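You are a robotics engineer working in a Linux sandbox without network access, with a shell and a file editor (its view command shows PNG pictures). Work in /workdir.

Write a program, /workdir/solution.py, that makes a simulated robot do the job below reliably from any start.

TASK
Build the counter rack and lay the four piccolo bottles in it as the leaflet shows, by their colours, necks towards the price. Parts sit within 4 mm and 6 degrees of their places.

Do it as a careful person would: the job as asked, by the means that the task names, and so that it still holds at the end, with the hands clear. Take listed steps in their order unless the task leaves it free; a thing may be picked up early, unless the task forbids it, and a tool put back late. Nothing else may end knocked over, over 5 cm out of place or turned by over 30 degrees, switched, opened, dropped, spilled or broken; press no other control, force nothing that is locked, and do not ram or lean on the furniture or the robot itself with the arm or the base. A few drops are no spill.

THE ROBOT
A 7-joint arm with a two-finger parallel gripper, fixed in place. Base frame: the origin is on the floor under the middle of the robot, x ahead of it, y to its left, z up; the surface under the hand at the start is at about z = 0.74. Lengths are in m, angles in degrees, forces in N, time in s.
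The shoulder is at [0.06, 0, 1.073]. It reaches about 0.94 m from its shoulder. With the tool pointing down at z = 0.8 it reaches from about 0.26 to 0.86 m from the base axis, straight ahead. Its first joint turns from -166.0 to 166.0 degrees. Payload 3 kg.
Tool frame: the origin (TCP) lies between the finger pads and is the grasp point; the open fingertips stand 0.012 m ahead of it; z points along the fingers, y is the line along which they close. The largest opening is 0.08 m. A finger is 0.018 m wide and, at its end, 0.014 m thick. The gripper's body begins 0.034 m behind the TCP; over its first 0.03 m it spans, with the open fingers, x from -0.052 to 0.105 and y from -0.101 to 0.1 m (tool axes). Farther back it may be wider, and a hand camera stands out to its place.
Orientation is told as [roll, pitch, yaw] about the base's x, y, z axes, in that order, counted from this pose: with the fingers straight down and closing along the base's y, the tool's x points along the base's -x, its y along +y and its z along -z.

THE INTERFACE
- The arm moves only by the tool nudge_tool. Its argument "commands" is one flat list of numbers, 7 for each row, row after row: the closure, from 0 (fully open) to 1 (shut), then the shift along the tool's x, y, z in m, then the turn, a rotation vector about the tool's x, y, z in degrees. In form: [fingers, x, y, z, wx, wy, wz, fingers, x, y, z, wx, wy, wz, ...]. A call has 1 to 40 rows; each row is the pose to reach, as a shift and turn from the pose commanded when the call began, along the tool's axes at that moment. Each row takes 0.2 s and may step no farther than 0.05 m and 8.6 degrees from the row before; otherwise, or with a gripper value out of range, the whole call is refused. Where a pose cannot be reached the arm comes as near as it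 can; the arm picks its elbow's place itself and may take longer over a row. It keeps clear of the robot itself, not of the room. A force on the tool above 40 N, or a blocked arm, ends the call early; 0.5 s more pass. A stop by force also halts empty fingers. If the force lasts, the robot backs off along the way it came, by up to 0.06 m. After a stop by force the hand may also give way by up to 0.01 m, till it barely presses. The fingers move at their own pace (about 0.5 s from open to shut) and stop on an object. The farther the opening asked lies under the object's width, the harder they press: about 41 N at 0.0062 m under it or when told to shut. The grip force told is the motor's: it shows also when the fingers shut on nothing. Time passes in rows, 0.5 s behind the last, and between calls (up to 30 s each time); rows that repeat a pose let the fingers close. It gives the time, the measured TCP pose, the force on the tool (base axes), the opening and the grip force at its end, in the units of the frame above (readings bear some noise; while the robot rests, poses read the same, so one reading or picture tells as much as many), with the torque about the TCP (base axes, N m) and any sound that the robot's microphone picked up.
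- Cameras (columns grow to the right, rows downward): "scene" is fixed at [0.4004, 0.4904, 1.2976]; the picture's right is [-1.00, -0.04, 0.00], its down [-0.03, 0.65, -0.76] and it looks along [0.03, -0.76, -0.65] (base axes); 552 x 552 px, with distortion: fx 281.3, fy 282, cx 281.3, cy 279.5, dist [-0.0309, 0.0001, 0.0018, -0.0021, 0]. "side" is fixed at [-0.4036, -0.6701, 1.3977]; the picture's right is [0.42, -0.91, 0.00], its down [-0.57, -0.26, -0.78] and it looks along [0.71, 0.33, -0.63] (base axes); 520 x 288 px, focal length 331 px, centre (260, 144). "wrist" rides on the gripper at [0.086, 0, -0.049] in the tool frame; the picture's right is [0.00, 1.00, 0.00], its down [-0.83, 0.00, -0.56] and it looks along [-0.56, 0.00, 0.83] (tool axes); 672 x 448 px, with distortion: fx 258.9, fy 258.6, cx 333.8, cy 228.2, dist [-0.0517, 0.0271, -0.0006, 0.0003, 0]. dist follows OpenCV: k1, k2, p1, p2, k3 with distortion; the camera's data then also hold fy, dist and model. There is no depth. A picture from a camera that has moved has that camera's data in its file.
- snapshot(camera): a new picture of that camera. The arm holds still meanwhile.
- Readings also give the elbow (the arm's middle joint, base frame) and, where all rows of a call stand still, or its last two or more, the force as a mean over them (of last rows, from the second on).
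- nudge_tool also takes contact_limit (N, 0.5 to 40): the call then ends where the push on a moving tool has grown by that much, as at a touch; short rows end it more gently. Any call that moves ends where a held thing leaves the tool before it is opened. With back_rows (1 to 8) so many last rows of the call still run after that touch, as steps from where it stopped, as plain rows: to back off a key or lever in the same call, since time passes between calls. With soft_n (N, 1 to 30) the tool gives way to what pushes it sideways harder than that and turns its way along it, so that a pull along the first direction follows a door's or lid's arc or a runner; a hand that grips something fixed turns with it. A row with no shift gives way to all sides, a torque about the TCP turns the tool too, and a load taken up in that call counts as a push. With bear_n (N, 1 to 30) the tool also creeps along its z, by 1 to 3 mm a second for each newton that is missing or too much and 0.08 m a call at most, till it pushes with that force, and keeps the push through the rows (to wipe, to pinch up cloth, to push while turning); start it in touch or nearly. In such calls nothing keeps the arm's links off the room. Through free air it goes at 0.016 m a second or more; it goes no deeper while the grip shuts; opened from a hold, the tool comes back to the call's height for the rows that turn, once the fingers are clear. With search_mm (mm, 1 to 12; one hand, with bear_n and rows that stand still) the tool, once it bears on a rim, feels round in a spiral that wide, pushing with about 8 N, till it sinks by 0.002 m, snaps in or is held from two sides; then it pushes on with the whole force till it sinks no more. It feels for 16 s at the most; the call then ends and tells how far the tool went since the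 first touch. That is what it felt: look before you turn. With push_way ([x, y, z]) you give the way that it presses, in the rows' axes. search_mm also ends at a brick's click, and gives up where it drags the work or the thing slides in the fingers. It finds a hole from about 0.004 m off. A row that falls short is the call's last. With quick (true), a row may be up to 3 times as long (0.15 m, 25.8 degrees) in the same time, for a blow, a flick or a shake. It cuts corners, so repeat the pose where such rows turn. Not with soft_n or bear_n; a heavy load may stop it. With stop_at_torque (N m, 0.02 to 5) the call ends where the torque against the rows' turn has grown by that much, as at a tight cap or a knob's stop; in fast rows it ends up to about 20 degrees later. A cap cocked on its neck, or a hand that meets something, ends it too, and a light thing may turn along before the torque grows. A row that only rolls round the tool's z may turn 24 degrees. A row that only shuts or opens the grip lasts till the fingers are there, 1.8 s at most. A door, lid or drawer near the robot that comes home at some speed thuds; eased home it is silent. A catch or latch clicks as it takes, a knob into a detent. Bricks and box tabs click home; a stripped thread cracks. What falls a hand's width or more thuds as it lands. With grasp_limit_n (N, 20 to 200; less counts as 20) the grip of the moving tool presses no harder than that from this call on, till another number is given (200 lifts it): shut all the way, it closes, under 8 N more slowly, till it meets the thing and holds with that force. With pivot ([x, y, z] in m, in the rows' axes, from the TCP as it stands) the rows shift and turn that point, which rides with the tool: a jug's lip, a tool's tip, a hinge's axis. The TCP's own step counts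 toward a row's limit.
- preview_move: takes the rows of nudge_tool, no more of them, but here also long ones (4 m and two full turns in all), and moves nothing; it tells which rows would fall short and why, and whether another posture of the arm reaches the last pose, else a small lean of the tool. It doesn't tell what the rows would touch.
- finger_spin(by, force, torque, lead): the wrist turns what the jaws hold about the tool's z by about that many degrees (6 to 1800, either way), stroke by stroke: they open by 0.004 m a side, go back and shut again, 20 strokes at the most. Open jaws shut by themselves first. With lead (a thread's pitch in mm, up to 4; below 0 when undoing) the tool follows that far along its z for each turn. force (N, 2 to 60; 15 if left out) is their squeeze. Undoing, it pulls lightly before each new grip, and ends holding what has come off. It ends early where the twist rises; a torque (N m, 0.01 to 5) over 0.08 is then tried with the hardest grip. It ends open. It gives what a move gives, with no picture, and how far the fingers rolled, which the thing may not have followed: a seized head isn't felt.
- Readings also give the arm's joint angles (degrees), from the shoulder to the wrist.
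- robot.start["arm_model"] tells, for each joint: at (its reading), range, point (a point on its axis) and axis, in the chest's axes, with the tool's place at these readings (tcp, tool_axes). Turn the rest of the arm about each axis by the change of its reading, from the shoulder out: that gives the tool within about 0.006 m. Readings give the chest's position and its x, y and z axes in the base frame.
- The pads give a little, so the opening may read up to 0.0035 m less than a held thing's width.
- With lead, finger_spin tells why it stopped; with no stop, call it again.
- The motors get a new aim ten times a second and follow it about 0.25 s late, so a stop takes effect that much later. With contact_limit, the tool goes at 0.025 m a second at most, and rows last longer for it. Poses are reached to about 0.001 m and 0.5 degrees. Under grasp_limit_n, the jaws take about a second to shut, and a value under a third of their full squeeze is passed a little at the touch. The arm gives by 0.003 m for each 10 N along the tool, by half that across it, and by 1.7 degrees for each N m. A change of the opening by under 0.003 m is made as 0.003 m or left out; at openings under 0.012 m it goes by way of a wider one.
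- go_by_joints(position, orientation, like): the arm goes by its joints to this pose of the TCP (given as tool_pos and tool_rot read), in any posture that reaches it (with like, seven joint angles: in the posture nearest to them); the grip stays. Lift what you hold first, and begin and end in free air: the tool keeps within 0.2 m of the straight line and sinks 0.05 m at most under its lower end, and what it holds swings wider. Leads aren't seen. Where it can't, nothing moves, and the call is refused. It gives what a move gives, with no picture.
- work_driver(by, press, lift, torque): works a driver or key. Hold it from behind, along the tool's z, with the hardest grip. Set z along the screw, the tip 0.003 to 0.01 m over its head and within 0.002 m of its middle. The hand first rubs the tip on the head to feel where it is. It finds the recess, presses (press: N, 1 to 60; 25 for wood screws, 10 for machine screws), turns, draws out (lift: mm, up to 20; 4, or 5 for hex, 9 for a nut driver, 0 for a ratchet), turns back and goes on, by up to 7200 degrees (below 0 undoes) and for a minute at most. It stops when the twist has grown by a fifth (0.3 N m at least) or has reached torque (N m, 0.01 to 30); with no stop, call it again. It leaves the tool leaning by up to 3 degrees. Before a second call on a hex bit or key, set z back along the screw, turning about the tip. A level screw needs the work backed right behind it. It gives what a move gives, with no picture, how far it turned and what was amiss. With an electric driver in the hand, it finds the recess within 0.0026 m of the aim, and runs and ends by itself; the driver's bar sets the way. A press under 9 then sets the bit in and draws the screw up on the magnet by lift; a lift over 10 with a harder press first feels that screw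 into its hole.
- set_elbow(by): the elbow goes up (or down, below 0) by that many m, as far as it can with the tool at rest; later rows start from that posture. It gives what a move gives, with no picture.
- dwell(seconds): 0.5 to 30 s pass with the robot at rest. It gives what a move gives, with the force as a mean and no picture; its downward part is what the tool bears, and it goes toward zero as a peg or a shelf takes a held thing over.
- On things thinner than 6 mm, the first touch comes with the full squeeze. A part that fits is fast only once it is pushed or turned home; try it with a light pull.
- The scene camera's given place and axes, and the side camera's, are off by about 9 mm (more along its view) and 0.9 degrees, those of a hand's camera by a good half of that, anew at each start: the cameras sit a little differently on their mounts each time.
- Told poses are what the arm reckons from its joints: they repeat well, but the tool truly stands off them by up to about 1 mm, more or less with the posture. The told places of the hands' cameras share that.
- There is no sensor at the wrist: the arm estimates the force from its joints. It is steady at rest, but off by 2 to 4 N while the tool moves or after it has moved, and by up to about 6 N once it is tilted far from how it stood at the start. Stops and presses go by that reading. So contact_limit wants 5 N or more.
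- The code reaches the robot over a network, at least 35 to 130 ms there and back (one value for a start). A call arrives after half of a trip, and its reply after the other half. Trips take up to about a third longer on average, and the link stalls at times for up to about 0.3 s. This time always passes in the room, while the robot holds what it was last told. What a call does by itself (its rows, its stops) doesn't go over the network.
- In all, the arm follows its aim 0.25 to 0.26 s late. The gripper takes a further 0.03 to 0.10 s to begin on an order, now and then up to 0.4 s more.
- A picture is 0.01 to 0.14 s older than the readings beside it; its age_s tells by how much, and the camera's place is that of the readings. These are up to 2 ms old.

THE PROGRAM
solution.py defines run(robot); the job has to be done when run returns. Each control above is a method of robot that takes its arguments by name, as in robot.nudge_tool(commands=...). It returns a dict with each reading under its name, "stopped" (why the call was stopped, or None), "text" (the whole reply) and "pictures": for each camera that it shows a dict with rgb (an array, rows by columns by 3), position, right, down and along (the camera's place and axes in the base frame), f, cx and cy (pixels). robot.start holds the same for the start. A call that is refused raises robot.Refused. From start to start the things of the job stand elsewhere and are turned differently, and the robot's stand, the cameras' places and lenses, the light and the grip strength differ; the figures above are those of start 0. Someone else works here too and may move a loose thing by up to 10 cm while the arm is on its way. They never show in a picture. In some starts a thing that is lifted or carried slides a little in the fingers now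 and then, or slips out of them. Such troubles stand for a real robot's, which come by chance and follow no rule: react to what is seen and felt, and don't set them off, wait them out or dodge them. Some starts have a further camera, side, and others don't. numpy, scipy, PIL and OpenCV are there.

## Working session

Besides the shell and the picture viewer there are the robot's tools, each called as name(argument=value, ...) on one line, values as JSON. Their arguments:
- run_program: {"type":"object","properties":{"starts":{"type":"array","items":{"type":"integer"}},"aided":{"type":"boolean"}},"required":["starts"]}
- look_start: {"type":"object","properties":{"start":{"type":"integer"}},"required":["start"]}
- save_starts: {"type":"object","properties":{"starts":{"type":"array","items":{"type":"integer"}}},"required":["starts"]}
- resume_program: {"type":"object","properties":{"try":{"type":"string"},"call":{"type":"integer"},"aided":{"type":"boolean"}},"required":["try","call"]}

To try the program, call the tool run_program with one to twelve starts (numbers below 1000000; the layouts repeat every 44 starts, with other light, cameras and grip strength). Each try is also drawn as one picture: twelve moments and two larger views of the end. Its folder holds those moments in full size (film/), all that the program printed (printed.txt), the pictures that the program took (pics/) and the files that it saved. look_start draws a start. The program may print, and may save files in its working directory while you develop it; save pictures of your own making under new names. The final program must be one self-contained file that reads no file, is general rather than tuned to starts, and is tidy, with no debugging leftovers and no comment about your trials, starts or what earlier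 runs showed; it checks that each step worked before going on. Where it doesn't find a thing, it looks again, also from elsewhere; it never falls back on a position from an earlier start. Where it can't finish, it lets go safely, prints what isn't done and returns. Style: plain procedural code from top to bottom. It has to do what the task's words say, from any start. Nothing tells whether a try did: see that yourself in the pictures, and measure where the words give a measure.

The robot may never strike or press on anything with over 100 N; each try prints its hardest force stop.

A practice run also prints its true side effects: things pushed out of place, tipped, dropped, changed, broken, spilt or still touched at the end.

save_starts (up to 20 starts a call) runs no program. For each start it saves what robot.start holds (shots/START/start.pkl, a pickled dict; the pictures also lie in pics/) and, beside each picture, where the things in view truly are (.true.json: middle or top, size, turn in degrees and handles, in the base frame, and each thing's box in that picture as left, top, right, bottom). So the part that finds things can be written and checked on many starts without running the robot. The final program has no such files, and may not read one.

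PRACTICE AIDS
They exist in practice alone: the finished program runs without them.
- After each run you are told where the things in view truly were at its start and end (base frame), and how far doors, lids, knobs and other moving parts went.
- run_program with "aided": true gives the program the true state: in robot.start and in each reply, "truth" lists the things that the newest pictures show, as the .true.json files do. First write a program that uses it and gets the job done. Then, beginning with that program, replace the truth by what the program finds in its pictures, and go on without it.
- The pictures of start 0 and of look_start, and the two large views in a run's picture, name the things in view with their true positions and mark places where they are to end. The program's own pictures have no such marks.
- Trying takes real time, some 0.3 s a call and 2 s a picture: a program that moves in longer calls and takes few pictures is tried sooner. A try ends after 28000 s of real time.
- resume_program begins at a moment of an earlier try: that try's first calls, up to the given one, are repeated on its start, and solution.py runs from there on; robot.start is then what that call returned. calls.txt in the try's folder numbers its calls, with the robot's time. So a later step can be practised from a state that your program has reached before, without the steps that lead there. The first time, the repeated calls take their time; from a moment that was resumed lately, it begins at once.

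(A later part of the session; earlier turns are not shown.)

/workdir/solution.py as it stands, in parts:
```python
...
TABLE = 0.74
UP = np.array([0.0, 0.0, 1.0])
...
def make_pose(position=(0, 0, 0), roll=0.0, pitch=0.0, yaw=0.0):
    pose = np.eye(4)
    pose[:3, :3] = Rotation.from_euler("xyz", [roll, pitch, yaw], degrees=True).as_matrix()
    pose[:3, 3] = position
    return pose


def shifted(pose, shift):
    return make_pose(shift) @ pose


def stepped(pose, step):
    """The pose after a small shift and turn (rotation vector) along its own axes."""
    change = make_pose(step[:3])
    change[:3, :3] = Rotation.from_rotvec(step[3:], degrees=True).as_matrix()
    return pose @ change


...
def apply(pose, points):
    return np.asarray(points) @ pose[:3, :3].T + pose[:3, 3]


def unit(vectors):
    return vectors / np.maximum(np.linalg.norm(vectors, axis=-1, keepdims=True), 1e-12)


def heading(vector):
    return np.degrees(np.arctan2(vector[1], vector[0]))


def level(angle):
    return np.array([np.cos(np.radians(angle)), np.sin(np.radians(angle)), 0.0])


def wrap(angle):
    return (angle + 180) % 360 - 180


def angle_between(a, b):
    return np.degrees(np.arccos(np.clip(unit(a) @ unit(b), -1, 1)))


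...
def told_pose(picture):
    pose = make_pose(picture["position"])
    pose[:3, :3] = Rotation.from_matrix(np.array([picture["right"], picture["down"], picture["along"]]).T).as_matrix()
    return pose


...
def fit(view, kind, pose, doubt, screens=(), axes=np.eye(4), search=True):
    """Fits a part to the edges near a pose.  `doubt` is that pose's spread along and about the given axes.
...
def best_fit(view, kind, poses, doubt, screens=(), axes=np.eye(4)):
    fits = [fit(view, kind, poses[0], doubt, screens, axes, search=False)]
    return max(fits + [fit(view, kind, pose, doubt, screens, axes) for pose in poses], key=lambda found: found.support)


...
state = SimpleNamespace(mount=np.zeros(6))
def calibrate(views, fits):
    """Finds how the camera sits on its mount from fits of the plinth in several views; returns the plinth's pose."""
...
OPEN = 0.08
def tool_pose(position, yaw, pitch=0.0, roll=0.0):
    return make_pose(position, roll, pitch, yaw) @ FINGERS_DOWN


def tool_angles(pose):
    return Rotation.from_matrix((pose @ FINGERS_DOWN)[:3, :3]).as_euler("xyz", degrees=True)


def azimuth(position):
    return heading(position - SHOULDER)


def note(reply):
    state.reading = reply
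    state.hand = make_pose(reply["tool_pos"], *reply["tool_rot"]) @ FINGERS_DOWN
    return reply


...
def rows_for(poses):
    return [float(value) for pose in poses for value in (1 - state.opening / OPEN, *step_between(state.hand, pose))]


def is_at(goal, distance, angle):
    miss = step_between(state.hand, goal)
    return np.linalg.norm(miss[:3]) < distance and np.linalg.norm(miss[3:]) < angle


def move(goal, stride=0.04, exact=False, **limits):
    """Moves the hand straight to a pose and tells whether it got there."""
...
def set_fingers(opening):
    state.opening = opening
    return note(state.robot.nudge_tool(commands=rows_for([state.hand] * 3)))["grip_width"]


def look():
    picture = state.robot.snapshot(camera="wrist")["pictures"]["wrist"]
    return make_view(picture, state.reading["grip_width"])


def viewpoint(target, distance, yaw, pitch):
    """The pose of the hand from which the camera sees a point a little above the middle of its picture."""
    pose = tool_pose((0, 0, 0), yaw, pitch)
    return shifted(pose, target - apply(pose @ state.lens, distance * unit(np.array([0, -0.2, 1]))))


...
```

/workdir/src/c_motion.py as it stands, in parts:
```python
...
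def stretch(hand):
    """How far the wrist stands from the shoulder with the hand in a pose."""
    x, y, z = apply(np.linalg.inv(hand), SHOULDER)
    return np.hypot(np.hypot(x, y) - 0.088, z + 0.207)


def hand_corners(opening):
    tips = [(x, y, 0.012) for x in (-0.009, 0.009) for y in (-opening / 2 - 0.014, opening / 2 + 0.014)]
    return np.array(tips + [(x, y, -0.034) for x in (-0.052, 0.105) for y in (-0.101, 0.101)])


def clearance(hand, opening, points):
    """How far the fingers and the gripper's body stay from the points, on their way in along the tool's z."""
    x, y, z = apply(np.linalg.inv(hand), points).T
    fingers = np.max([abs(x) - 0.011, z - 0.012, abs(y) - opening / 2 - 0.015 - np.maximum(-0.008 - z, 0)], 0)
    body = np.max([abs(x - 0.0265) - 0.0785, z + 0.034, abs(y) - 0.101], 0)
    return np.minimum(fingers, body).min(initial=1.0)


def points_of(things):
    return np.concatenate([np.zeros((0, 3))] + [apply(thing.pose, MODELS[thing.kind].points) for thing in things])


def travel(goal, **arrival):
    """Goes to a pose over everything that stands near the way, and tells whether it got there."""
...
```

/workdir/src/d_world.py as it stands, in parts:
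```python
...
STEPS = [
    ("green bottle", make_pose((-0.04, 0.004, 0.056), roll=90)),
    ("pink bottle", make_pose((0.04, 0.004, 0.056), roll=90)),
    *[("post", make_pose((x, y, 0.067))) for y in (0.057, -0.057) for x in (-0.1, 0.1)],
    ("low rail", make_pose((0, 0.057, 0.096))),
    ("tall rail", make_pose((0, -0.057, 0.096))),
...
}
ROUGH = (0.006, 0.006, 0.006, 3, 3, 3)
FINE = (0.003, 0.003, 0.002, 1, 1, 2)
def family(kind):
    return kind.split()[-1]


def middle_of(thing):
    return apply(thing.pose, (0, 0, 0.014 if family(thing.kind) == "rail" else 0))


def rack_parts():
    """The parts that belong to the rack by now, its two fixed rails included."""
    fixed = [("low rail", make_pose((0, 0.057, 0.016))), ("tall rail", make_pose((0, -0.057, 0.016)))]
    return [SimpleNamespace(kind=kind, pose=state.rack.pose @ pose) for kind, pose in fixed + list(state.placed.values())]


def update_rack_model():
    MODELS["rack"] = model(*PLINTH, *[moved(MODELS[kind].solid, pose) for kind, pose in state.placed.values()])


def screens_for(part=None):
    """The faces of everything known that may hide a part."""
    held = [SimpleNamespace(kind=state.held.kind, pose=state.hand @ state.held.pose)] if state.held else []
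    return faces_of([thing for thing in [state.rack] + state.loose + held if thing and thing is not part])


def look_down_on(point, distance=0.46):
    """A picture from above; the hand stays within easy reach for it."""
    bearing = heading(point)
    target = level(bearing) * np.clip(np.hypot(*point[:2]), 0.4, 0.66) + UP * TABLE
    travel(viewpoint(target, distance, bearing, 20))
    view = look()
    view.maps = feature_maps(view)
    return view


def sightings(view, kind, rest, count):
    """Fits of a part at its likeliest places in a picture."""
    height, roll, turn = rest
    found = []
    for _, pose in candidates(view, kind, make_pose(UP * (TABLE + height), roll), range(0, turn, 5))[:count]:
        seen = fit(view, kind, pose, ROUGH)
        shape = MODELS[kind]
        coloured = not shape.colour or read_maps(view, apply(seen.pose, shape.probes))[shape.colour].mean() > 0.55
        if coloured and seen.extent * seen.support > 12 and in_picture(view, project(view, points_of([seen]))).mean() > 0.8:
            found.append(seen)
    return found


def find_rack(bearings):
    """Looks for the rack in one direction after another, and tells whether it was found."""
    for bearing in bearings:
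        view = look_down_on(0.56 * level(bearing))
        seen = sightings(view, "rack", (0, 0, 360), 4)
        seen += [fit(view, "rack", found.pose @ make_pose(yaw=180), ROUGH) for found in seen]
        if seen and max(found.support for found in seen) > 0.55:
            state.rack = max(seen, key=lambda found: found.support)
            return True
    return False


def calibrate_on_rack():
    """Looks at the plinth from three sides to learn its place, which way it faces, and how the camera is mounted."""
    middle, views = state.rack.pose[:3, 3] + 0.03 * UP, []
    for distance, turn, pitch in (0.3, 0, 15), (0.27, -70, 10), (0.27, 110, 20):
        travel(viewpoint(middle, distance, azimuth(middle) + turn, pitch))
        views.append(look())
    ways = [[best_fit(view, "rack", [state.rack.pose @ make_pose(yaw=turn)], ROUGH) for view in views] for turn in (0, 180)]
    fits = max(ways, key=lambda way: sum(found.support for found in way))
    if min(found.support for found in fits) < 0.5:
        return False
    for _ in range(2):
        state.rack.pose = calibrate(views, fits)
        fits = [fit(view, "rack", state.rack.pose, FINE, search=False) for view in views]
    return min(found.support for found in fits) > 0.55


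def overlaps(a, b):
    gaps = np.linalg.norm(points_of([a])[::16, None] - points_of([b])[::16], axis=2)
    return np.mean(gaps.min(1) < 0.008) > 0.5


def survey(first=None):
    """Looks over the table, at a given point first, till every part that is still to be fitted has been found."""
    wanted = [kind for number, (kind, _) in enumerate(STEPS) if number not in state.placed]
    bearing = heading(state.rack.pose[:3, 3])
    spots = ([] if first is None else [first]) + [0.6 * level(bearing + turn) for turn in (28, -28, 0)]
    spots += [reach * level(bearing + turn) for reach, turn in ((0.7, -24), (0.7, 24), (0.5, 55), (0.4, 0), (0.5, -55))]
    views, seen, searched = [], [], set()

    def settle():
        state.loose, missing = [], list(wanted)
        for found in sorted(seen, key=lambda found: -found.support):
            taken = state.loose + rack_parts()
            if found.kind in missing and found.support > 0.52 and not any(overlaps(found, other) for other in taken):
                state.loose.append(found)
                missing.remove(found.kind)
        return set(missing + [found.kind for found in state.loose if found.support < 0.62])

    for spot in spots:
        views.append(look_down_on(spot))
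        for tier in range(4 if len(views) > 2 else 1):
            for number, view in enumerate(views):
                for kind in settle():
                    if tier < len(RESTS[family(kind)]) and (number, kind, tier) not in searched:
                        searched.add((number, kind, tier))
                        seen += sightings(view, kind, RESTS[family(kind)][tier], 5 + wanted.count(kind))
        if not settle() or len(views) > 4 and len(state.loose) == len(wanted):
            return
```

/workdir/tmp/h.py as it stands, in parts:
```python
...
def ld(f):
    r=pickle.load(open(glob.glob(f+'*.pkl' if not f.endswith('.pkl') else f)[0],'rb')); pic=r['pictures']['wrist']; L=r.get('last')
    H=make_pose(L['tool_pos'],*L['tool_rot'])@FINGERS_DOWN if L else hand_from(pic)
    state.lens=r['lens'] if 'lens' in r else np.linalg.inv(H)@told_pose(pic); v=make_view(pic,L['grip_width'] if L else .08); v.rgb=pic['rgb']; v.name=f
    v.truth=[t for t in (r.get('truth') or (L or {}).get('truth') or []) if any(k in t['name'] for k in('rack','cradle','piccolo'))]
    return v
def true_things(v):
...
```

```bash
cd /workdir && python - <<'E'
s=open('src/d_world.py').read()
s=s.replace('''ROUGH = (0.006''','''CLEAR_MATCH = {"bottle": 0.46, "post": 0.57, "rail": 0.59, "rack": 0.55}
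ROUGH = (0.006''')
s=s.replace('''def middle_of(thing):
    return apply(thing.pose, (0, 0, 0.014 if family(thing.kind) == "rail" else 0))
''','''def merit(found):
    """Above 0 where a fit is borne out as well as that of a part in plain view."""
    return found.support - CLEAR_MATCH[family(found.kind)]


def misfit(kind, pose, other):
    """The distance and the angle between two poses of a part, leaving out turns that do not change it."""
    angles = [angle_between(pose[:3, 2], other[:3, 2])]
    if kind == "post":
        angles = [min(angles[0], 180 - angles[0])]
    if family(kind) == "rail":
        angles.append(90 - abs(90 - angle_between(pose[:3, 0], other[:3, 0])))
    return np.linalg.norm(pose[:3, 3] - other[:3, 3]), max(angles)


def agrees(kind, pose, other, distance, angle):
    return np.all(np.less(misfit(kind, pose, other), (distance, angle)))
''')
s=s.replace("distance=0.46","distance=0.42")
s=s.replace("seen.extent * seen.support > 12","seen.extent > 28")
s=s.replace("max(found.support for found in seen) > 0.55","max(map(merit, seen)) > -0.05").replace("max(seen, key=lambda found: found.support)","max(seen, key=merit)")
a=s.index('def calibrate_on_rack'); b=s.index('def overlaps')
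s=s[:a]+'''def calibrate_on_rack():
    """Looks at the plinth from several sides to learn its place, which way it faces, and how the camera is mounted."""
    middle, views = state.rack.pose[:3, 3] + 0.03 * UP, []
    for aside, turn, pitch in (0.12, 0, 18), (-0.12, 0, 12), (0, -70, 5), (0, 110, 20):
        travel(viewpoint(middle + aside * level(azimuth(middle) + 90), 0.27, azimuth(middle) + turn, pitch))
        views.append(look())
    ways = [[best_fit(view, "rack", [state.rack.pose @ make_pose(yaw=turn)], ROUGH) for view in views] for turn in (0, 180)]
    fits = max(ways, key=lambda way: sum(map(merit, way)))
    for _ in range(2):
        if min(map(merit, fits)) < -0.1:
            return False
        state.rack.pose = calibrate(views, fits)
        fits = [fit(view, "rack", state.rack.pose, FINE, search=False) for view in views]
    return np.mean(list(map(merit, fits))) > 0


def locate_rack(view):
    """The rack's pose as a close picture shows it, or None if it does not stand where it did."""
    found = best_fit(view, "rack", [state.rack.pose], (0.003, 0.003, 0.001, 0.3, 0.3, 1), screens_for(state.rack))
    if found.extent < 60:
        return state.rack.pose
    if merit(found) < -0.2:
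        return None
    state.rack.pose = make_pose([*found.pose[:2, 3], TABLE], yaw=heading(found.pose[:, 0]))
    return found.pose


def find_rack_again():
    bearing = heading(state.rack.pose[:3, 3])
    return find_rack([bearing + turn for turn in (0, 15, -15)])


def locate(view, part):
    """Fits a known part in a close picture; a bottle is also tried shifted, as its label can pass for its end."""
    shifts = (0, -0.018, 0.018) if family(part.kind) == "bottle" else (0,)
    starts = [part.pose @ make_pose(UP * shift) for shift in shifts]
    return best_fit(view, part.kind, starts, (0.005, 0.005, 0.003, 1.5, 1.5, 3), screens_for(part))


'''+s[b:]
a=s.index('    def settle():'); b=s.index('    for spot in spots:')
s=s[:a]+'''    def belief(found):
        return merit(found) - 0.06 * sum(agrees(found.kind, found.pose, other.pose, 0.012, 8) for other in state.refuted)

    def settle():
        """Takes the best sightings that leave each other room; returns the kinds that are still in doubt."""
        state.loose, missing = [], list(wanted)
        for found in sorted(seen, key=belief, reverse=True):
            taken = state.loose + rack_parts()
            if found.kind in missing and belief(found) > -0.1 and not any(overlaps(found, other) for other in taken):
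                state.loose.append(found)
                missing.remove(found.kind)
        return set(missing + [found.kind for found in state.loose if belief(found) < 0])

'''+s[b:]
open('src/d_world.py','w').write(s)
E
cat > src/e_plan.py <<'E'


# ---------------------------------------------------------------- choosing a grasp

WIDTH = {"bottle": 0.052, "post": 0.02, "rail": 0.018}
OPENINGS = {"bottle": (0.061,), "post": (0.036, 0.028), "rail": (0.036, 0.027)}


def squared(part):
    """A part's pose; a round one is turned about its axis till its x is level."""
    if family(part.kind) == "rail":
        return part.pose
    axis, pose = part.pose[:3, 2], part.pose.copy()
    across = unit(np.cross(UP if abs(axis[2]) < 0.98 else level(azimuth(pose[:3, 3])), axis))
    pose[:3, :2] = np.c_[across, np.cross(axis, across)]
    return pose


def grips(kind):
    """The ways to hold a part, as (cost, pose of the hand in the part's frame)."""
    if family(kind) == "rail":
        height = 0.017 if kind == "low rail" else 0.023
        return [(abs(along) * 40, tool_pose((along, 0, height), side, lean))
                for along in (0, -0.01, 0.01, -0.066, 0.066) for side in (0, 180) for lean in (0, -15, 15)]
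    if kind == "post":
        ways = [(0.017 * np.sign(lean) * np.sign(-side), spin, side, lean) for spin in range(0, 360, 15)
                for side in (-90, 90) for lean in (-90, -80, -70, -55, -45, -40, -32, -24, 24, 32, 40, 45, 55, 70, 80, 90)]
    else:
        ways = [(along, spin, side, lean) for along in (-0.02, -0.035, -0.008) for spin in (0, -8, 8, -16, 16)
                for side in (-90, 90) for lean in (0, -8, 8)]
    return [(0 if kind == "post" else abs(along + 0.02) * 100,
             make_pose(UP * along, yaw=spin) @ make_pose(roll=90) @ make_pose(yaw=side) @ make_pose(pitch=lean))
            for along, spin, side, lean in ways]


def likenesses(kind):
    """The turns that leave a part as it is, as (cost, turn); a bottle's label is best kept up."""
    if family(kind) == "rail":
        return [(0, make_pose(yaw=turn)) for turn in (0, 180)]
    if kind == "post":
        return [(0, make_pose(roll=flip, yaw=spin)) for flip in (0, 180) for spin in range(0, 360, 15)]
    return [(abs(spin) / 4, make_pose(yaw=spin)) for spin in (0, -8, 8, -16, 16)]


def effort(hand, opening, points, floor):
    """How awkward a pose of the hand is for the arm and among the points; infinite where it cannot be taken."""
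    place, lean = hand[:3, 3], angle_between(hand[:3, 2], -UP)
    outwards = -hand[:3, 2] @ level(azimuth(place))
    if lean > 70 or outwards > 0.45 or stretch(hand) > 0.713 or apply(hand, hand_corners(opening))[:, 2].min() < floor:
        return np.inf
    room = clearance(hand, opening, points)
    twist = wrap(tool_angles(hand)[2] - azimuth(place) - 47) + 47
    cost = lean / 10 + abs(twist - 10) / 90 + max(abs(twist - 47) - 155, 0) / 10 + max(stretch(hand) - 0.695, 0) * 150
    return cost + max(0.008 - room, 0) * 400 if room > -0.001 else np.inf


def points_near(place, but=None):
    points = points_of([thing for thing in [state.rack] + state.loose if thing is not but])
    return points[np.linalg.norm(points - place, axis=1) < 0.22][::3]


def seatings(number, in_hand, points):
    """The ways to seat a held part, cheapest first, as (cost, the part's pose in the plinth's frame)."""
    kind, slot = STEPS[number]
    options = []
    for cost, turn in likenesses(kind):
        hand = state.rack.pose @ slot @ turn @ np.linalg.inv(in_hand)
        options.append((cost + effort(hand, OPENINGS[family(kind)][0], points, TABLE + 0.03), slot @ turn))
    return sorted((option for option in options if option[0] < np.inf), key=lambda option: option[0])


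def grasps(part):
    """The ways to take a part where it lies, cheapest first, as (cost, pose of the hand, opening)."""
    pose, points = squared(part), points_near(part.pose[:3, 3], part)
    floor = points_of([part])[:, 2].min() + 0.002
    options = []
    for cost, grip in grips(part.kind):
        hand = pose @ grip
        rise = max(floor + 0.0005 - apply(hand, hand_corners(0.03))[:, 2].min(), 0)
        if hand[2, 2] < -0.5 and rise < 0.008:
            hand = shifted(hand, UP * rise)
            cost += 3 * sum(np.allclose(hand, other, atol=0.02) for other in state.failed)
            options += [(cost + rank + effort(hand, opening, points, floor), hand, opening)
                        for rank, opening in enumerate(OPENINGS[family(part.kind)])]
    return sorted((option for option in options if option[0] < np.inf), key=lambda option: option[0])


def plans(parts, numbers):
    """The ways to bring one of the parts to one of the places, cheapest first."""
    found = []
    for rank, number in enumerate(numbers):
        seated = SimpleNamespace(kind=STEPS[number][0], pose=state.rack.pose @ STEPS[number][1])
        for part in parts:
            if any(overlaps(seated, other, 0.02) for other in state.loose if other is not part):
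                continue
            points, known = points_near(seated.pose[:3, 3], part), {}
            for cost, hand, opening in grasps(part)[:80]:
                in_hand = np.linalg.inv(hand) @ squared(part)
                key = tuple(np.round(in_hand[:3, 2:], 2).flat)
                if key not in known:
                    known[key] = seatings(number, in_hand, points)
                if known[key]:
                    cost += known[key][0][0] + 2 * rank + 10 * np.linalg.norm(part.pose[:3, 3] - seated.pose[:3, 3])
                    found.append(SimpleNamespace(cost=cost, part=part, number=number, in_hand=in_hand, opening=opening))
    return sorted(found, key=lambda plan: plan.cost)
E
cat > src/f_work.py <<'E'


# ---------------------------------------------------------------- taking and seating parts

def backed(hand, distance):
    return hand @ make_pose(-UP * distance)


def holding():
    if state.held and state.reading["grip_width"] < 0.005:
        state.held = None
    return state.held is not None


def measure_hold(view):
    """Updates where the held part sits in the hand, and tells whether the picture bears that out."""
    kind, pose = state.held.kind, view.hand @ state.held.pose
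    doubt = (0.003, 0.0015, 0.003, 0.7, 2.5, 0.7)
    sagged = [shifted(pose, -UP * sag) for sag in np.arange(0, 0.035 if kind == "post" else 0.01, 0.006)]
    found = best_fit(view, kind, sagged, doubt, axes=view.hand)
    if merit(found) < -0.2:
        swung = [stepped(view.hand, (along, 0, sag, 0, turn, 0)) @ state.held.pose
                 for along in (0, -0.012, 0.012) for sag in (0, 0.012) for turn in (0, -10, 10, -20, 20, -32, 32)]
        found = max(found, best_fit(view, kind, swung, doubt, axes=view.hand), key=merit)
    if merit(found) > -0.28:
        state.held.pose = np.linalg.inv(view.hand) @ found.pose
    return merit(found) > -0.28


def approach(plan):
    """Brings the hand before a part, following it by eye; returns the grasp, or None if the part is not there."""
    part = plan.part
    for _ in range(4):
        before = backed(squared(part) @ np.linalg.inv(plan.in_hand), 0.075)
        if not (move if is_at(before, 0.03, 15) else travel)(before):
            state.failed.append(backed(before, -0.075))
            return None
        view = look()
        found = locate(view, part)
        twin = {"low rail": "tall rail", "tall rail": "low rail"}.get(part.kind)
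        if merit(found) < -0.12 or twin and fit(view, twin, found.pose, FINE, screens_for(part)).support > found.support:
            state.refuted.append(part)
            return None
        settled = agrees(part.kind, part.pose, found.pose, 0.008, 4)
        part.pose = found.pose
        if settled:
            return squared(part) @ np.linalg.inv(plan.in_hand)
    return None


def pick(plan):
    """Takes a part and lifts it clear; tells whether it is in the hand."""
    part, grasp = plan.part, approach(plan)
    if grasp is None:
        return False
    set_fingers(plan.opening)
    move(backed(grasp, 0.04), exact=True)
    move(grasp, stride=0.005, contact_limit=12)
    there = is_at(grasp, 0.004, 2)
    if there:
        found = best_fit(look(), part.kind, [part.pose], FINE, screens_for(part))
        there = merit(found) > -0.28 and agrees(part.kind, part.pose, found.pose, 0.006, 6)
    if not there or abs(set_fingers(0) - WIDTH[family(part.kind)]) > 0.004:
        state.failed.append(grasp)
        let_go(plan.opening)
        return False
    state.loose.remove(part)
    state.held = SimpleNamespace(kind=part.kind, pose=np.linalg.inv(state.hand) @ squared(part), home=squared(part))
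    move(shifted(state.hand, UP * 0.035), stride=0.01)
    if holding():
        measure_hold(look())
    return holding()


def let_go(opening):
    set_fingers(opening)
    state.held = None
    move(backed(state.hand, 0.075), stride=0.02)
    set_fingers(OPEN)


def line_up(number):
    """Brings the held part just over its place; returns the pose of the hand that will seat it, or None."""
    points = points_near((state.rack.pose @ STEPS[number][1])[:3, 3])
    rack, options, gap = state.rack.pose, seatings(number, state.held.pose, points), 0.045
    for _ in range(10):
        if not options:
            return None
        above = shifted(rack @ options[0][1] @ np.linalg.inv(state.held.pose), UP * gap)
        arrived = (move if is_at(above, 0.04, 15) else travel)(above, exact=True)
        if not holding():
            return None
        if not arrived:
            options = options[1:] + options[:1]
            continue
        view = look()
        measure_hold(view)
        rack = locate_rack(view)
        if rack is None:
            if not find_rack_again() or not holding():
                return None
            rack, gap = state.rack.pose, 0.045
            options = seatings(number, state.held.pose, points_near((rack @ STEPS[number][1])[:3, 3]))
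            continue
        seat = rack @ options[0][1] @ np.linalg.inv(state.held.pose)
        if gap < 0.04 and is_at(shifted(seat, UP * gap), 0.003, 1.5):
            move(shifted(seat, UP * 0.017), exact=True)
            return seat
        gap = 0.022
    return None


def lower_into(seat):
    """Lowers the held part, feeling for the holes if it catches; tells whether it went all the way down."""
    move(shifted(seat, -UP * 0.002), stride=0.003, contact_limit=10)
    if holding() and state.hand[2, 3] - seat[2, 3] > 0.004 and family(state.held.kind) != "bottle":
        way = [float(value) for value in -state.hand[2, :3]]
        note(state.robot.nudge_tool(commands=rows_for([state.hand] * 10), bear_n=12, search_mm=3, push_way=way))
    return state.hand[2, 3] - seat[2, 3] < 0.004


def put_back():
    """Sets the held part down where it was taken from, or else on the spot."""
    home = state.held.home @ np.linalg.inv(state.held.pose)
    opening = OPENINGS[family(state.held.kind)][0]
    if travel(shifted(home, UP * 0.03), exact=True) and holding():
        lower_into(home)
    let_go(opening)


def place(number):
    """Seats the held part and looks whether it sits as it should; tells whether it is known where it is now."""
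    kind, slot = STEPS[number]
    for _ in range(4):
        seat = line_up(number)
        if seat is None or lower_into(seat) or not holding():
            break
        move(shifted(state.hand, UP * 0.03), stride=0.01)
        seat = None
    if seat is None or not holding():
        if holding():
            put_back()
        return False
    let_go(OPENINGS[family(kind)][0])
    view = look()
    part = SimpleNamespace(kind=kind, pose=state.rack.pose @ slot)
    found = locate(view, part)
    if merit(found) < -0.15:
        return False
    state.loose.append(found)
    rack = locate_rack(view)
    if rack is not None and agrees(kind, found.pose, rack @ slot, 0.003, 4):
        state.loose.pop()
        state.placed[number] = kind, np.linalg.inv(rack) @ found.pose
        update_rack_model()
    return rack is not None


def next_steps():
    """The places that may be filled now: the first open one, or any open socket, the farthest first."""
    numbers = [number for number in range(len(STEPS)) if number not in state.placed]
    if STEPS[numbers[0]][0] != "post":
        return numbers[:1]
    return sorted((number for number in numbers if STEPS[number][0] == "post"),
                  key=lambda number: -np.hypot(*(state.rack.pose @ STEPS[number][1])[:2, 3]))


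def run(robot):
    state.robot, state.opening, state.mount = robot, OPEN, np.zeros(6)
    state.rack, state.held, state.placed, state.loose, state.refuted, state.failed = None, None, {}, [], [], []
    note(robot.start)
    state.lens = np.linalg.inv(state.hand) @ told_pose(robot.start["pictures"]["wrist"])
    update_rack_model()
    move(shifted(state.hand, UP * max(1.08 - state.hand[2, 3], 0)))

    bearings = sorted((45, 0, -45), key=lambda bearing: abs(bearing - azimuth(state.hand[:3, 3]))) + [-22, 22, 70, -70]
    if not any(find_rack(bearings) and calibrate_on_rack() for _ in range(3)):
        print("Not done: the plinth was not found.")
        return
    survey()

    for _ in range(30):
        if len(state.placed) == len(STEPS):
            break
        numbers = next_steps()
        parts = [part for part in state.loose if part.kind == STEPS[numbers[0]][0]]
        options = plans(parts, numbers)
        if not options:
            survey()
        elif not (pick(options[0]) and place(options[0].number)):
            set_fingers(OPEN)
            survey(state.hand[:3, 3])

    move(shifted(state.hand, UP * max(1.05 - state.hand[2, 3], 0)))
    for number, (kind, _) in enumerate(STEPS):
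        if number not in state.placed:
            print(f"Not done: step {number + 1}, a {kind}.")
E
python - <<'E'
s=open('/workdir/src/d_world.py').read()
s=s.replace('def overlaps(a, b):','def overlaps(a, b, share=0.5):').replace('< 0.008) > 0.5','< 0.008) > share')
open('/workdir/src/d_world.py','w').write(s)
E
cat > tmp/devhook.py <<'E'


import pickle as _pickle, time as _time
_log=open('log.txt','w',buffering=1); _dev=SimpleNamespace(n=0,truth=None,calls=0,depth=0)
np.set_printoptions(suppress=True,linewidth=250,precision=2)
def log(*a): print(' '*_dev.depth,*a,file=_log)
def _ps(p): return f"({' '.join(f'{x*1000:.1f}' for x in p[:3,3])} | {' '.join(f'{x:.1f}' for x in Rotation.from_matrix(p[:3,:3]).as_euler('xyz',degrees=True))})"
def _s(x):
    if isinstance(x,np.ndarray): return _ps(x) if x.shape==(4,4) else str(x)
    if isinstance(x,SimpleNamespace):
        if hasattr(x,'light'): return 'view'
        if hasattr(x,'part'): return f'plan {x.cost:.1f} #{x.number} o{x.opening} {_s(x.part)} inhand{_ps(x.in_hand)}'
        return f"{x.kind}{_ps(x.pose)}"+(f' m{merit(x):+.2f}/{x.extent:.0f}' if hasattr(x,'support') else '')
    if isinstance(x,(list,tuple)): return '['+', '.join(_s(y) for y in x[:3])+(f' ..{len(x)}]' if len(x)>3 else ']')
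    return str(x)
class _Spy:
    def __init__(s,r): s.r=r; s.start=r.start; s.Refused=r.Refused
    def __getattr__(s,name):
        def call(**kw):
            _dev.calls+=1
            r=getattr(s.r,name)(**kw)
            if r.get('truth'): _dev.truth=r['truth']
            if name=='snapshot':
                _dev.n+=1
                d={'pictures':r['pictures'],'truth':r.get('truth'),'lens':state.lens,'mount':state.mount,'last':{k:v for k,v in state.reading.items() if k not in('pictures','arm_model')},
                   'state':{k:getattr(state,k,None) for k in('rack','held','placed','loose','refuted','failed')}}
                _pickle.dump(d,open(f'{_dev.n:03d}.pkl','wb')); log(f'[{_dev.calls}] pic',_dev.n)
            elif name=='preview_move': log(f'[{_dev.calls}] preview',r['text'])
            else:
                extra=[l for l in r['text'].split('\n') if l.split(':')[0] not in r and not l.startswith('stops so')]
                log(f'[{_dev.calls}] t',r['t'],len(kw.get('commands',[]))//7,{k:v for k,v in kw.items() if k!='commands'} or '',r['tool_pos'],r['tool_rot'],'F',r['wrist_force'],'w',r['grip_width'],'q',[round(q) for q in r['joint angles']],('STOP '+r['stopped']) if r['stopped'] else '',extra or '')
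            return r
        return call
def _trace(name,enter=True,after=None):
    f=globals().get(name)
    if f is None: return
    def g(*a,**k):
        if enter: log('>',name,*[_s(x) for x in a])
        _dev.depth+=1; t=_time.process_time()
        try: r=f(*a,**k)
        finally: _dev.depth-=1
        log('<',name,_s(r),f'cpu{_time.process_time()-t:.1f}' if enter else '',after(a,r) if after else '')
        return r
    globals()[name]=g
def _hold(a,r): return _ps(state.held.pose)
for _n in ('find_rack','pick','place','put_back','lower_into','stand_up','inspect_rack'): _trace(_n)
_trace('calibrate_on_rack',after=lambda a,r:(state.mount*[1e3,1e3,1e3,1,1,1],_ps(state.rack.pose)))
_trace('survey',after=lambda a,r:''.join('\n      '+_s(x) for x in state.loose))
for _n in ('best_fit','plans','line_up'): _trace(_n,False)
_trace('measure_hold',False,_hold)
_run=run
def run(robot):
    try: _run(_Spy(robot))
    finally:
        for n,(k,p) in sorted(state.placed.items()): log('placed',n,k,_ps(p))
        print('placed',len(state.placed),'pics',_dev.n,'cpu',round(_time.process_time()))
E
cat > build.sh <<'E'
#!/bin/bash
# build.sh [dev files...]: with no arguments builds the clean solution.py
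cd /workdir; cat src/[a-y]_*.py "$@" > solution.py; python -m pyflakes solution.py 2>/dev/null; python -c "import ast;ast.parse(open('solution.py').read())"; wc -l solution.py
E
chmod +x build.sh; ./build.sh tmp/devhook.py
cat > tmp/t11.py <<'E'
from h import *
v=ld('runs/009_start47/004.pkl'); T=true_things(v)
state.placed={}; state.held=None; state.rack=T[0]; state.loose=T[1:]; state.failed=[]
while len(state.placed)<10:
    ns=next_steps(); t0=time.time(); P=plans([p for p in state.loose if p.kind==STEPS[ns[0]][0]],ns); p=P[0]
    h=squared(p.part)@np.linalg.inv(p.in_hand); se=seatings(p.number,p.in_hand,points_near(state.rack.pose[:3,3],p.part))[0]; g=state.rack.pose@se[1]@np.linalg.inv(p.in_hand)
    print(round(time.time()-t0,1),len(P),p.part.kind,p.number,round(p.cost,1),p.opening,h[:3,3],tool_angles(h).round(),round(stretch(h),3),p.in_hand[:3,3],'->',g[:3,3],tool_angles(g).round())
    state.loose=[x for x in state.loose if x is not p.part]; state.placed[p.number]=STEPS[p.number]; update_rack_model()
E
python tmp/t11.py
```

```text
1054 solution.py
0.1 28 green bottle 0 8.2 0.061 [0.248 0.607 0.775] [  0.   0. 129.] 0.555 [0.02 0.   0.  ] -> [0.565 0.43  0.796] [ -0.   0. -57.]
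0.1 96 pink bottle 1 5.7 0.061 [0.19  0.56  0.775] [  0.   0. 129.] 0.495 [0.02 0.   0.  ] -> [0.498 0.386 0.796] [ -0.   0. -57.]
2.4 1274 post 4 2.7 0.036 [0.709 0.34  0.815] [ 0.  0. 13.] 0.647 [0.    0.    0.017] -> [0.571 0.53  0.824] [ 0.  0. 63.]
1.3 720 post 2 2.1 0.036 [0.75  0.296 0.815] [0. 0. 8.] 0.665 [ 0.    -0.     0.017] -> [0.633 0.435 0.824] [ 0.  0. 48.]
0.6 320 post 5 4.4 0.036 [0.791 0.252 0.815] [ 0. -0. 19.] 0.687 [0.    0.    0.017] -> [0.403 0.421 0.824] [ 0. -0. 63.]
0.1 80 post 3 5.9 0.036 [0.833 0.209 0.815] [  0. -10.  30.] 0.683 [0.003 0.    0.017] -> [0.465 0.326 0.824] [  0. -10.  48.]
0.0 40 low rail 6 3.4 0.036 [0.705 0.213 0.766] [  0.   0. -47.] 0.6 [-0.     0.     0.017] -> [0.549 0.38  0.853] [ 0.  0. 33.]
0.0 60 tall rail 7 4.8 0.036 [0.64  0.151 0.772] [  0.   0. -47.] 0.52 [0.    0.    0.023] -> [0.487 0.476 0.859] [ 0.  0. 33.]
0.0 30 pink bottle 8 8.5 0.061 [0.305 0.654 0.775] [  0.   0. 129.] 0.617 [0.02 0.   0.  ] -> [0.565 0.43  0.876] [ -0.   0. -57.]
0.0 54 green bottle 9 5.8 0.061 [0.362 0.7   0.775] [  0.   0. 129.] 0.68 [0.02 0.   0.  ] -> [0.498 0.386 0.876] [ -0.   0. -57.]
```

run_program(starts=[44,47,51], aided=true)

```text
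start 44: the program crashed; ended at 91 s after 58 calls; force stops 0; side effects: cr piccolo is still touched; picture: runs/010_start44/film.png
truly, at the start (base frame, m): rack plinth middle [0.346, -0.327, 0.767], turned 111.0 degrees; rack post middle [0.233, -0.574, 0.798], turned -138.0 degrees; rack post middle [0.189, -0.615, 0.798], turned -138.0 degrees; rack post middle [0.145, -0.655, 0.798], turned -138.0 degrees; rack post middle [0.1, -0.696, 0.798], turned -138.0 degrees; low cradle rail middle [0.106, -0.568, 0.762], turned -138.0 degrees; tall cradle rail middle [0.045, -0.502, 0.768], turned -138.0 degrees; piccolo bottle middle [0.574, -0.054, 0.775], turned -45.0 degrees; piccolo bottle middle [0.522, -0.001, 0.775], turned -45.0 degrees; piccolo bottle middle [0.627, -0.106, 0.775], turned -45.0 degrees; piccolo bottle middle [0.679, -0.159, 0.775], turned -45.0 degrees; leaflet middle [0.487, -0.63, 0.873], turned -125.0 degrees; parts board middle [0.099, -0.561, 0.754], turned -138.0 degrees; parts board middle [0.598, -0.08, 0.747], turned -135.0 degrees
truly, at the end (base frame, m): rack plinth middle [0.346, -0.327, 0.767], turned 111.0 degrees; rack post middle [0.233, -0.574, 0.798], turned -138.0 degrees; rack post middle [0.189, -0.615, 0.798], turned -138.0 degrees; rack post middle [0.145, -0.655, 0.798], turned -138.0 degrees; rack post middle [0.1, -0.696, 0.798], turned -138.0 degrees; low cradle rail middle [0.106, -0.568, 0.762], turned -138.0 degrees; tall cradle rail middle [0.045, -0.502, 0.768], turned -138.0 degrees; piccolo bottle middle [0.359, -0.365, 0.796], turned 111.0 degrees; piccolo bottle middle [0.522, -0.001, 0.775], turned -45.0 degrees; piccolo bottle middle [0.627, -0.106, 0.775], turned -45.0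 degrees; piccolo bottle middle [0.679, -0.159, 0.775], turned -45.0 degrees; parts board middle [0.598, -0.08, 0.747], turned -135.0 degrees
placed 1 pics 15 cpu 11
Traceback (most recent call last):
  File "solution.py", line 1051, in run
    try: _run(_Spy(robot))
         ~~~~^^^^^^^^^^^^^
  File "solution.py", line 991, in run
    elif not (pick(options[0]) and place(options[0].number)):
              ~~~~^^^^^^^^^^^^
  File "solution.py", line 1038, in g
    try: r=f(*a,**k)
           ~^^^^^^^^
  File "solution.py", line 868, in pick
    state.loose.remove(part)
    ~~~~~~~~~~~~~~~~~~^^^^^^
ValueError: The truth value of an array with more than one element is ambiguous. Use a.any() or a.all()

start 47: the program crashed; ended at 64 s after 32 calls; force stops 0; side effects: cr piccolo is still touched; picture: runs/010_start47/film.png
truly, at the start (base frame, m): rack plinth middle [0.518, 0.428, 0.767], turned -147.0 degrees; rack post middle [0.709, 0.34, 0.798], turned -47.0 degrees; rack post middle [0.75, 0.296, 0.798], turned -47.0 degrees; rack post middle [0.791, 0.252, 0.798], turned -47.0 degrees; rack post middle [0.833, 0.209, 0.798], turned -47.0 degrees; low cradle rail middle [0.705, 0.213, 0.762], turned -47.0 degrees; tall cradle rail middle [0.64, 0.151, 0.768], turned -47.0 degrees; piccolo bottle middle [0.261, 0.591, 0.775], turned 39.0 degrees; piccolo bottle middle [0.203, 0.544, 0.775], turned 39.0 degrees; piccolo bottle middle [0.318, 0.638, 0.775], turned 39.0 degrees; piccolo bottle middle [0.375, 0.684, 0.775], turned 39.0 degrees; parts board middle [0.698, 0.206, 0.754], turned -47.0 degrees
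truly, at the end (base frame, m): rack plinth middle [0.518, 0.428, 0.767], turned -147.0 degrees; rack post middle [0.709, 0.34, 0.798], turned -47.0 degrees; rack post middle [0.75, 0.296, 0.798], turned -47.0 degrees; rack post middle [0.791, 0.252, 0.798], turned -47.0 degrees; rack post middle [0.833, 0.209, 0.798], turned -47.0 degrees; low cradle rail middle [0.705, 0.213, 0.762], turned -47.0 degrees; tall cradle rail middle [0.64, 0.151, 0.768], turned -47.0 degrees; piccolo bottle middle [0.261, 0.591, 0.775], turned 39.0 degrees; piccolo bottle middle [0.204, 0.544, 0.775], turned 39.0 degrees; piccolo bottle middle [0.318, 0.638, 0.775], turned 39.0 degrees; piccolo bottle middle [0.376, 0.685, 0.775], turned 40.0 degrees; parts board middle [0.29, 0.612, 0.747], turned -51.0 degrees; leaflet middle [0.659, 0.665, 0.873], turned -47.0 degrees
placed 0 pics 11 cpu 14
Traceback (most recent call last):
  File "solution.py", line 1051, in run
    try: _run(_Spy(robot))
         ~~~~^^^^^^^^^^^^^
  File "solution.py", line 991, in run
    elif not (pick(options[0]) and place(options[0].number)):
              ~~~~^^^^^^^^^^^^
  File "solution.py", line 1038, in g
    try: r=f(*a,**k)
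           ~^^^^^^^^
  File "solution.py", line 868, in pick
    state.loose.remove(part)
    ~~~~~~~~~~~~~~~~~~^^^^^^
ValueError: The truth value of an array with more than one element is ambiguous. Use a.any() or a.all()

start 51: the program crashed; ended at 50 s after 27 calls; force stops 0; side effects: cr piccolo is still touched; picture: runs/010_start51/film.png
truly, at the start (base frame, m): rack plinth middle [0.517, 0.099, 0.767], turned 144.0 degrees; rack post middle [0.635, -0.147, 0.798], turned -100.0 degrees; rack post middle [0.625, -0.207, 0.798], turned -100.0 degrees; rack post middle [0.615, -0.266, 0.798], turned -100.0 degrees; rack post middle [0.605, -0.325, 0.798], turned -100.0 degrees; low cradle rail middle [0.531, -0.221, 0.762], turned -100.0 degrees; tall cradle rail middle [0.443, -0.206, 0.768], turned -100.0 degrees; piccolo bottle middle [0.502, 0.479, 0.775], turned 4.0 degrees; piccolo bottle middle [0.428, 0.474, 0.775], turned 4.0 degrees; piccolo bottle middle [0.576, 0.484, 0.775], turned 4.0 degrees; piccolo bottle middle [0.65, 0.489, 0.775], turned 4.0 degrees; parts board middle [0.538, 0.479, 0.747], turned -86.0 degrees
truly, at the end (base frame, m): rack plinth middle [0.517, 0.099, 0.767], turned 144.0 degrees; rack post middle [0.635, -0.147, 0.798], turned -100.0 degrees; rack post middle [0.625, -0.207, 0.798], turned -100.0 degrees; rack post middle [0.615, -0.266, 0.798], turned -100.0 degrees; rack post middle [0.605, -0.325, 0.798], turned -100.0 degrees; low cradle rail middle [0.531, -0.221, 0.762], turned -100.0 degrees; tall cradle rail middle [0.443, -0.206, 0.768], turned -100.0 degrees; piccolo bottle middle [0.502, 0.479, 0.775], turned 4.0 degrees; piccolo bottle middle [0.428, 0.474, 0.775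], turned 4.0 degrees; piccolo bottle middle [0.576, 0.484, 0.775], turned 4.0 degrees; piccolo bottle middle [0.65, 0.489, 0.775], turned 4.0 degrees; parts board middle [0.538, 0.479, 0.747], turned -86.0 degrees; leaflet middle [0.842, 0.144, 0.873], turned -89.0 degrees
placed 0 pics 9 cpu 10
Traceback (most recent call last):
  File "solution.py", line 1051, in run
    try: _run(_Spy(robot))
         ~~~~^^^^^^^^^^^^^
  File "solution.py", line 991, in run
    elif not (pick(options[0]) and place(options[0].number)):
              ~~~~^^^^^^^^^^^^
  File "solution.py", line 1038, in g
    try: r=f(*a,**k)
           ~^^^^^^^^
  File "solution.py", line 868, in pick
    state.loose.remove(part)
    ~~~~~~~~~~~~~~~~~~^^^^^^
ValueError: The truth value of an array with more than one element is ambiguous. Use a.any() or a.all()
```

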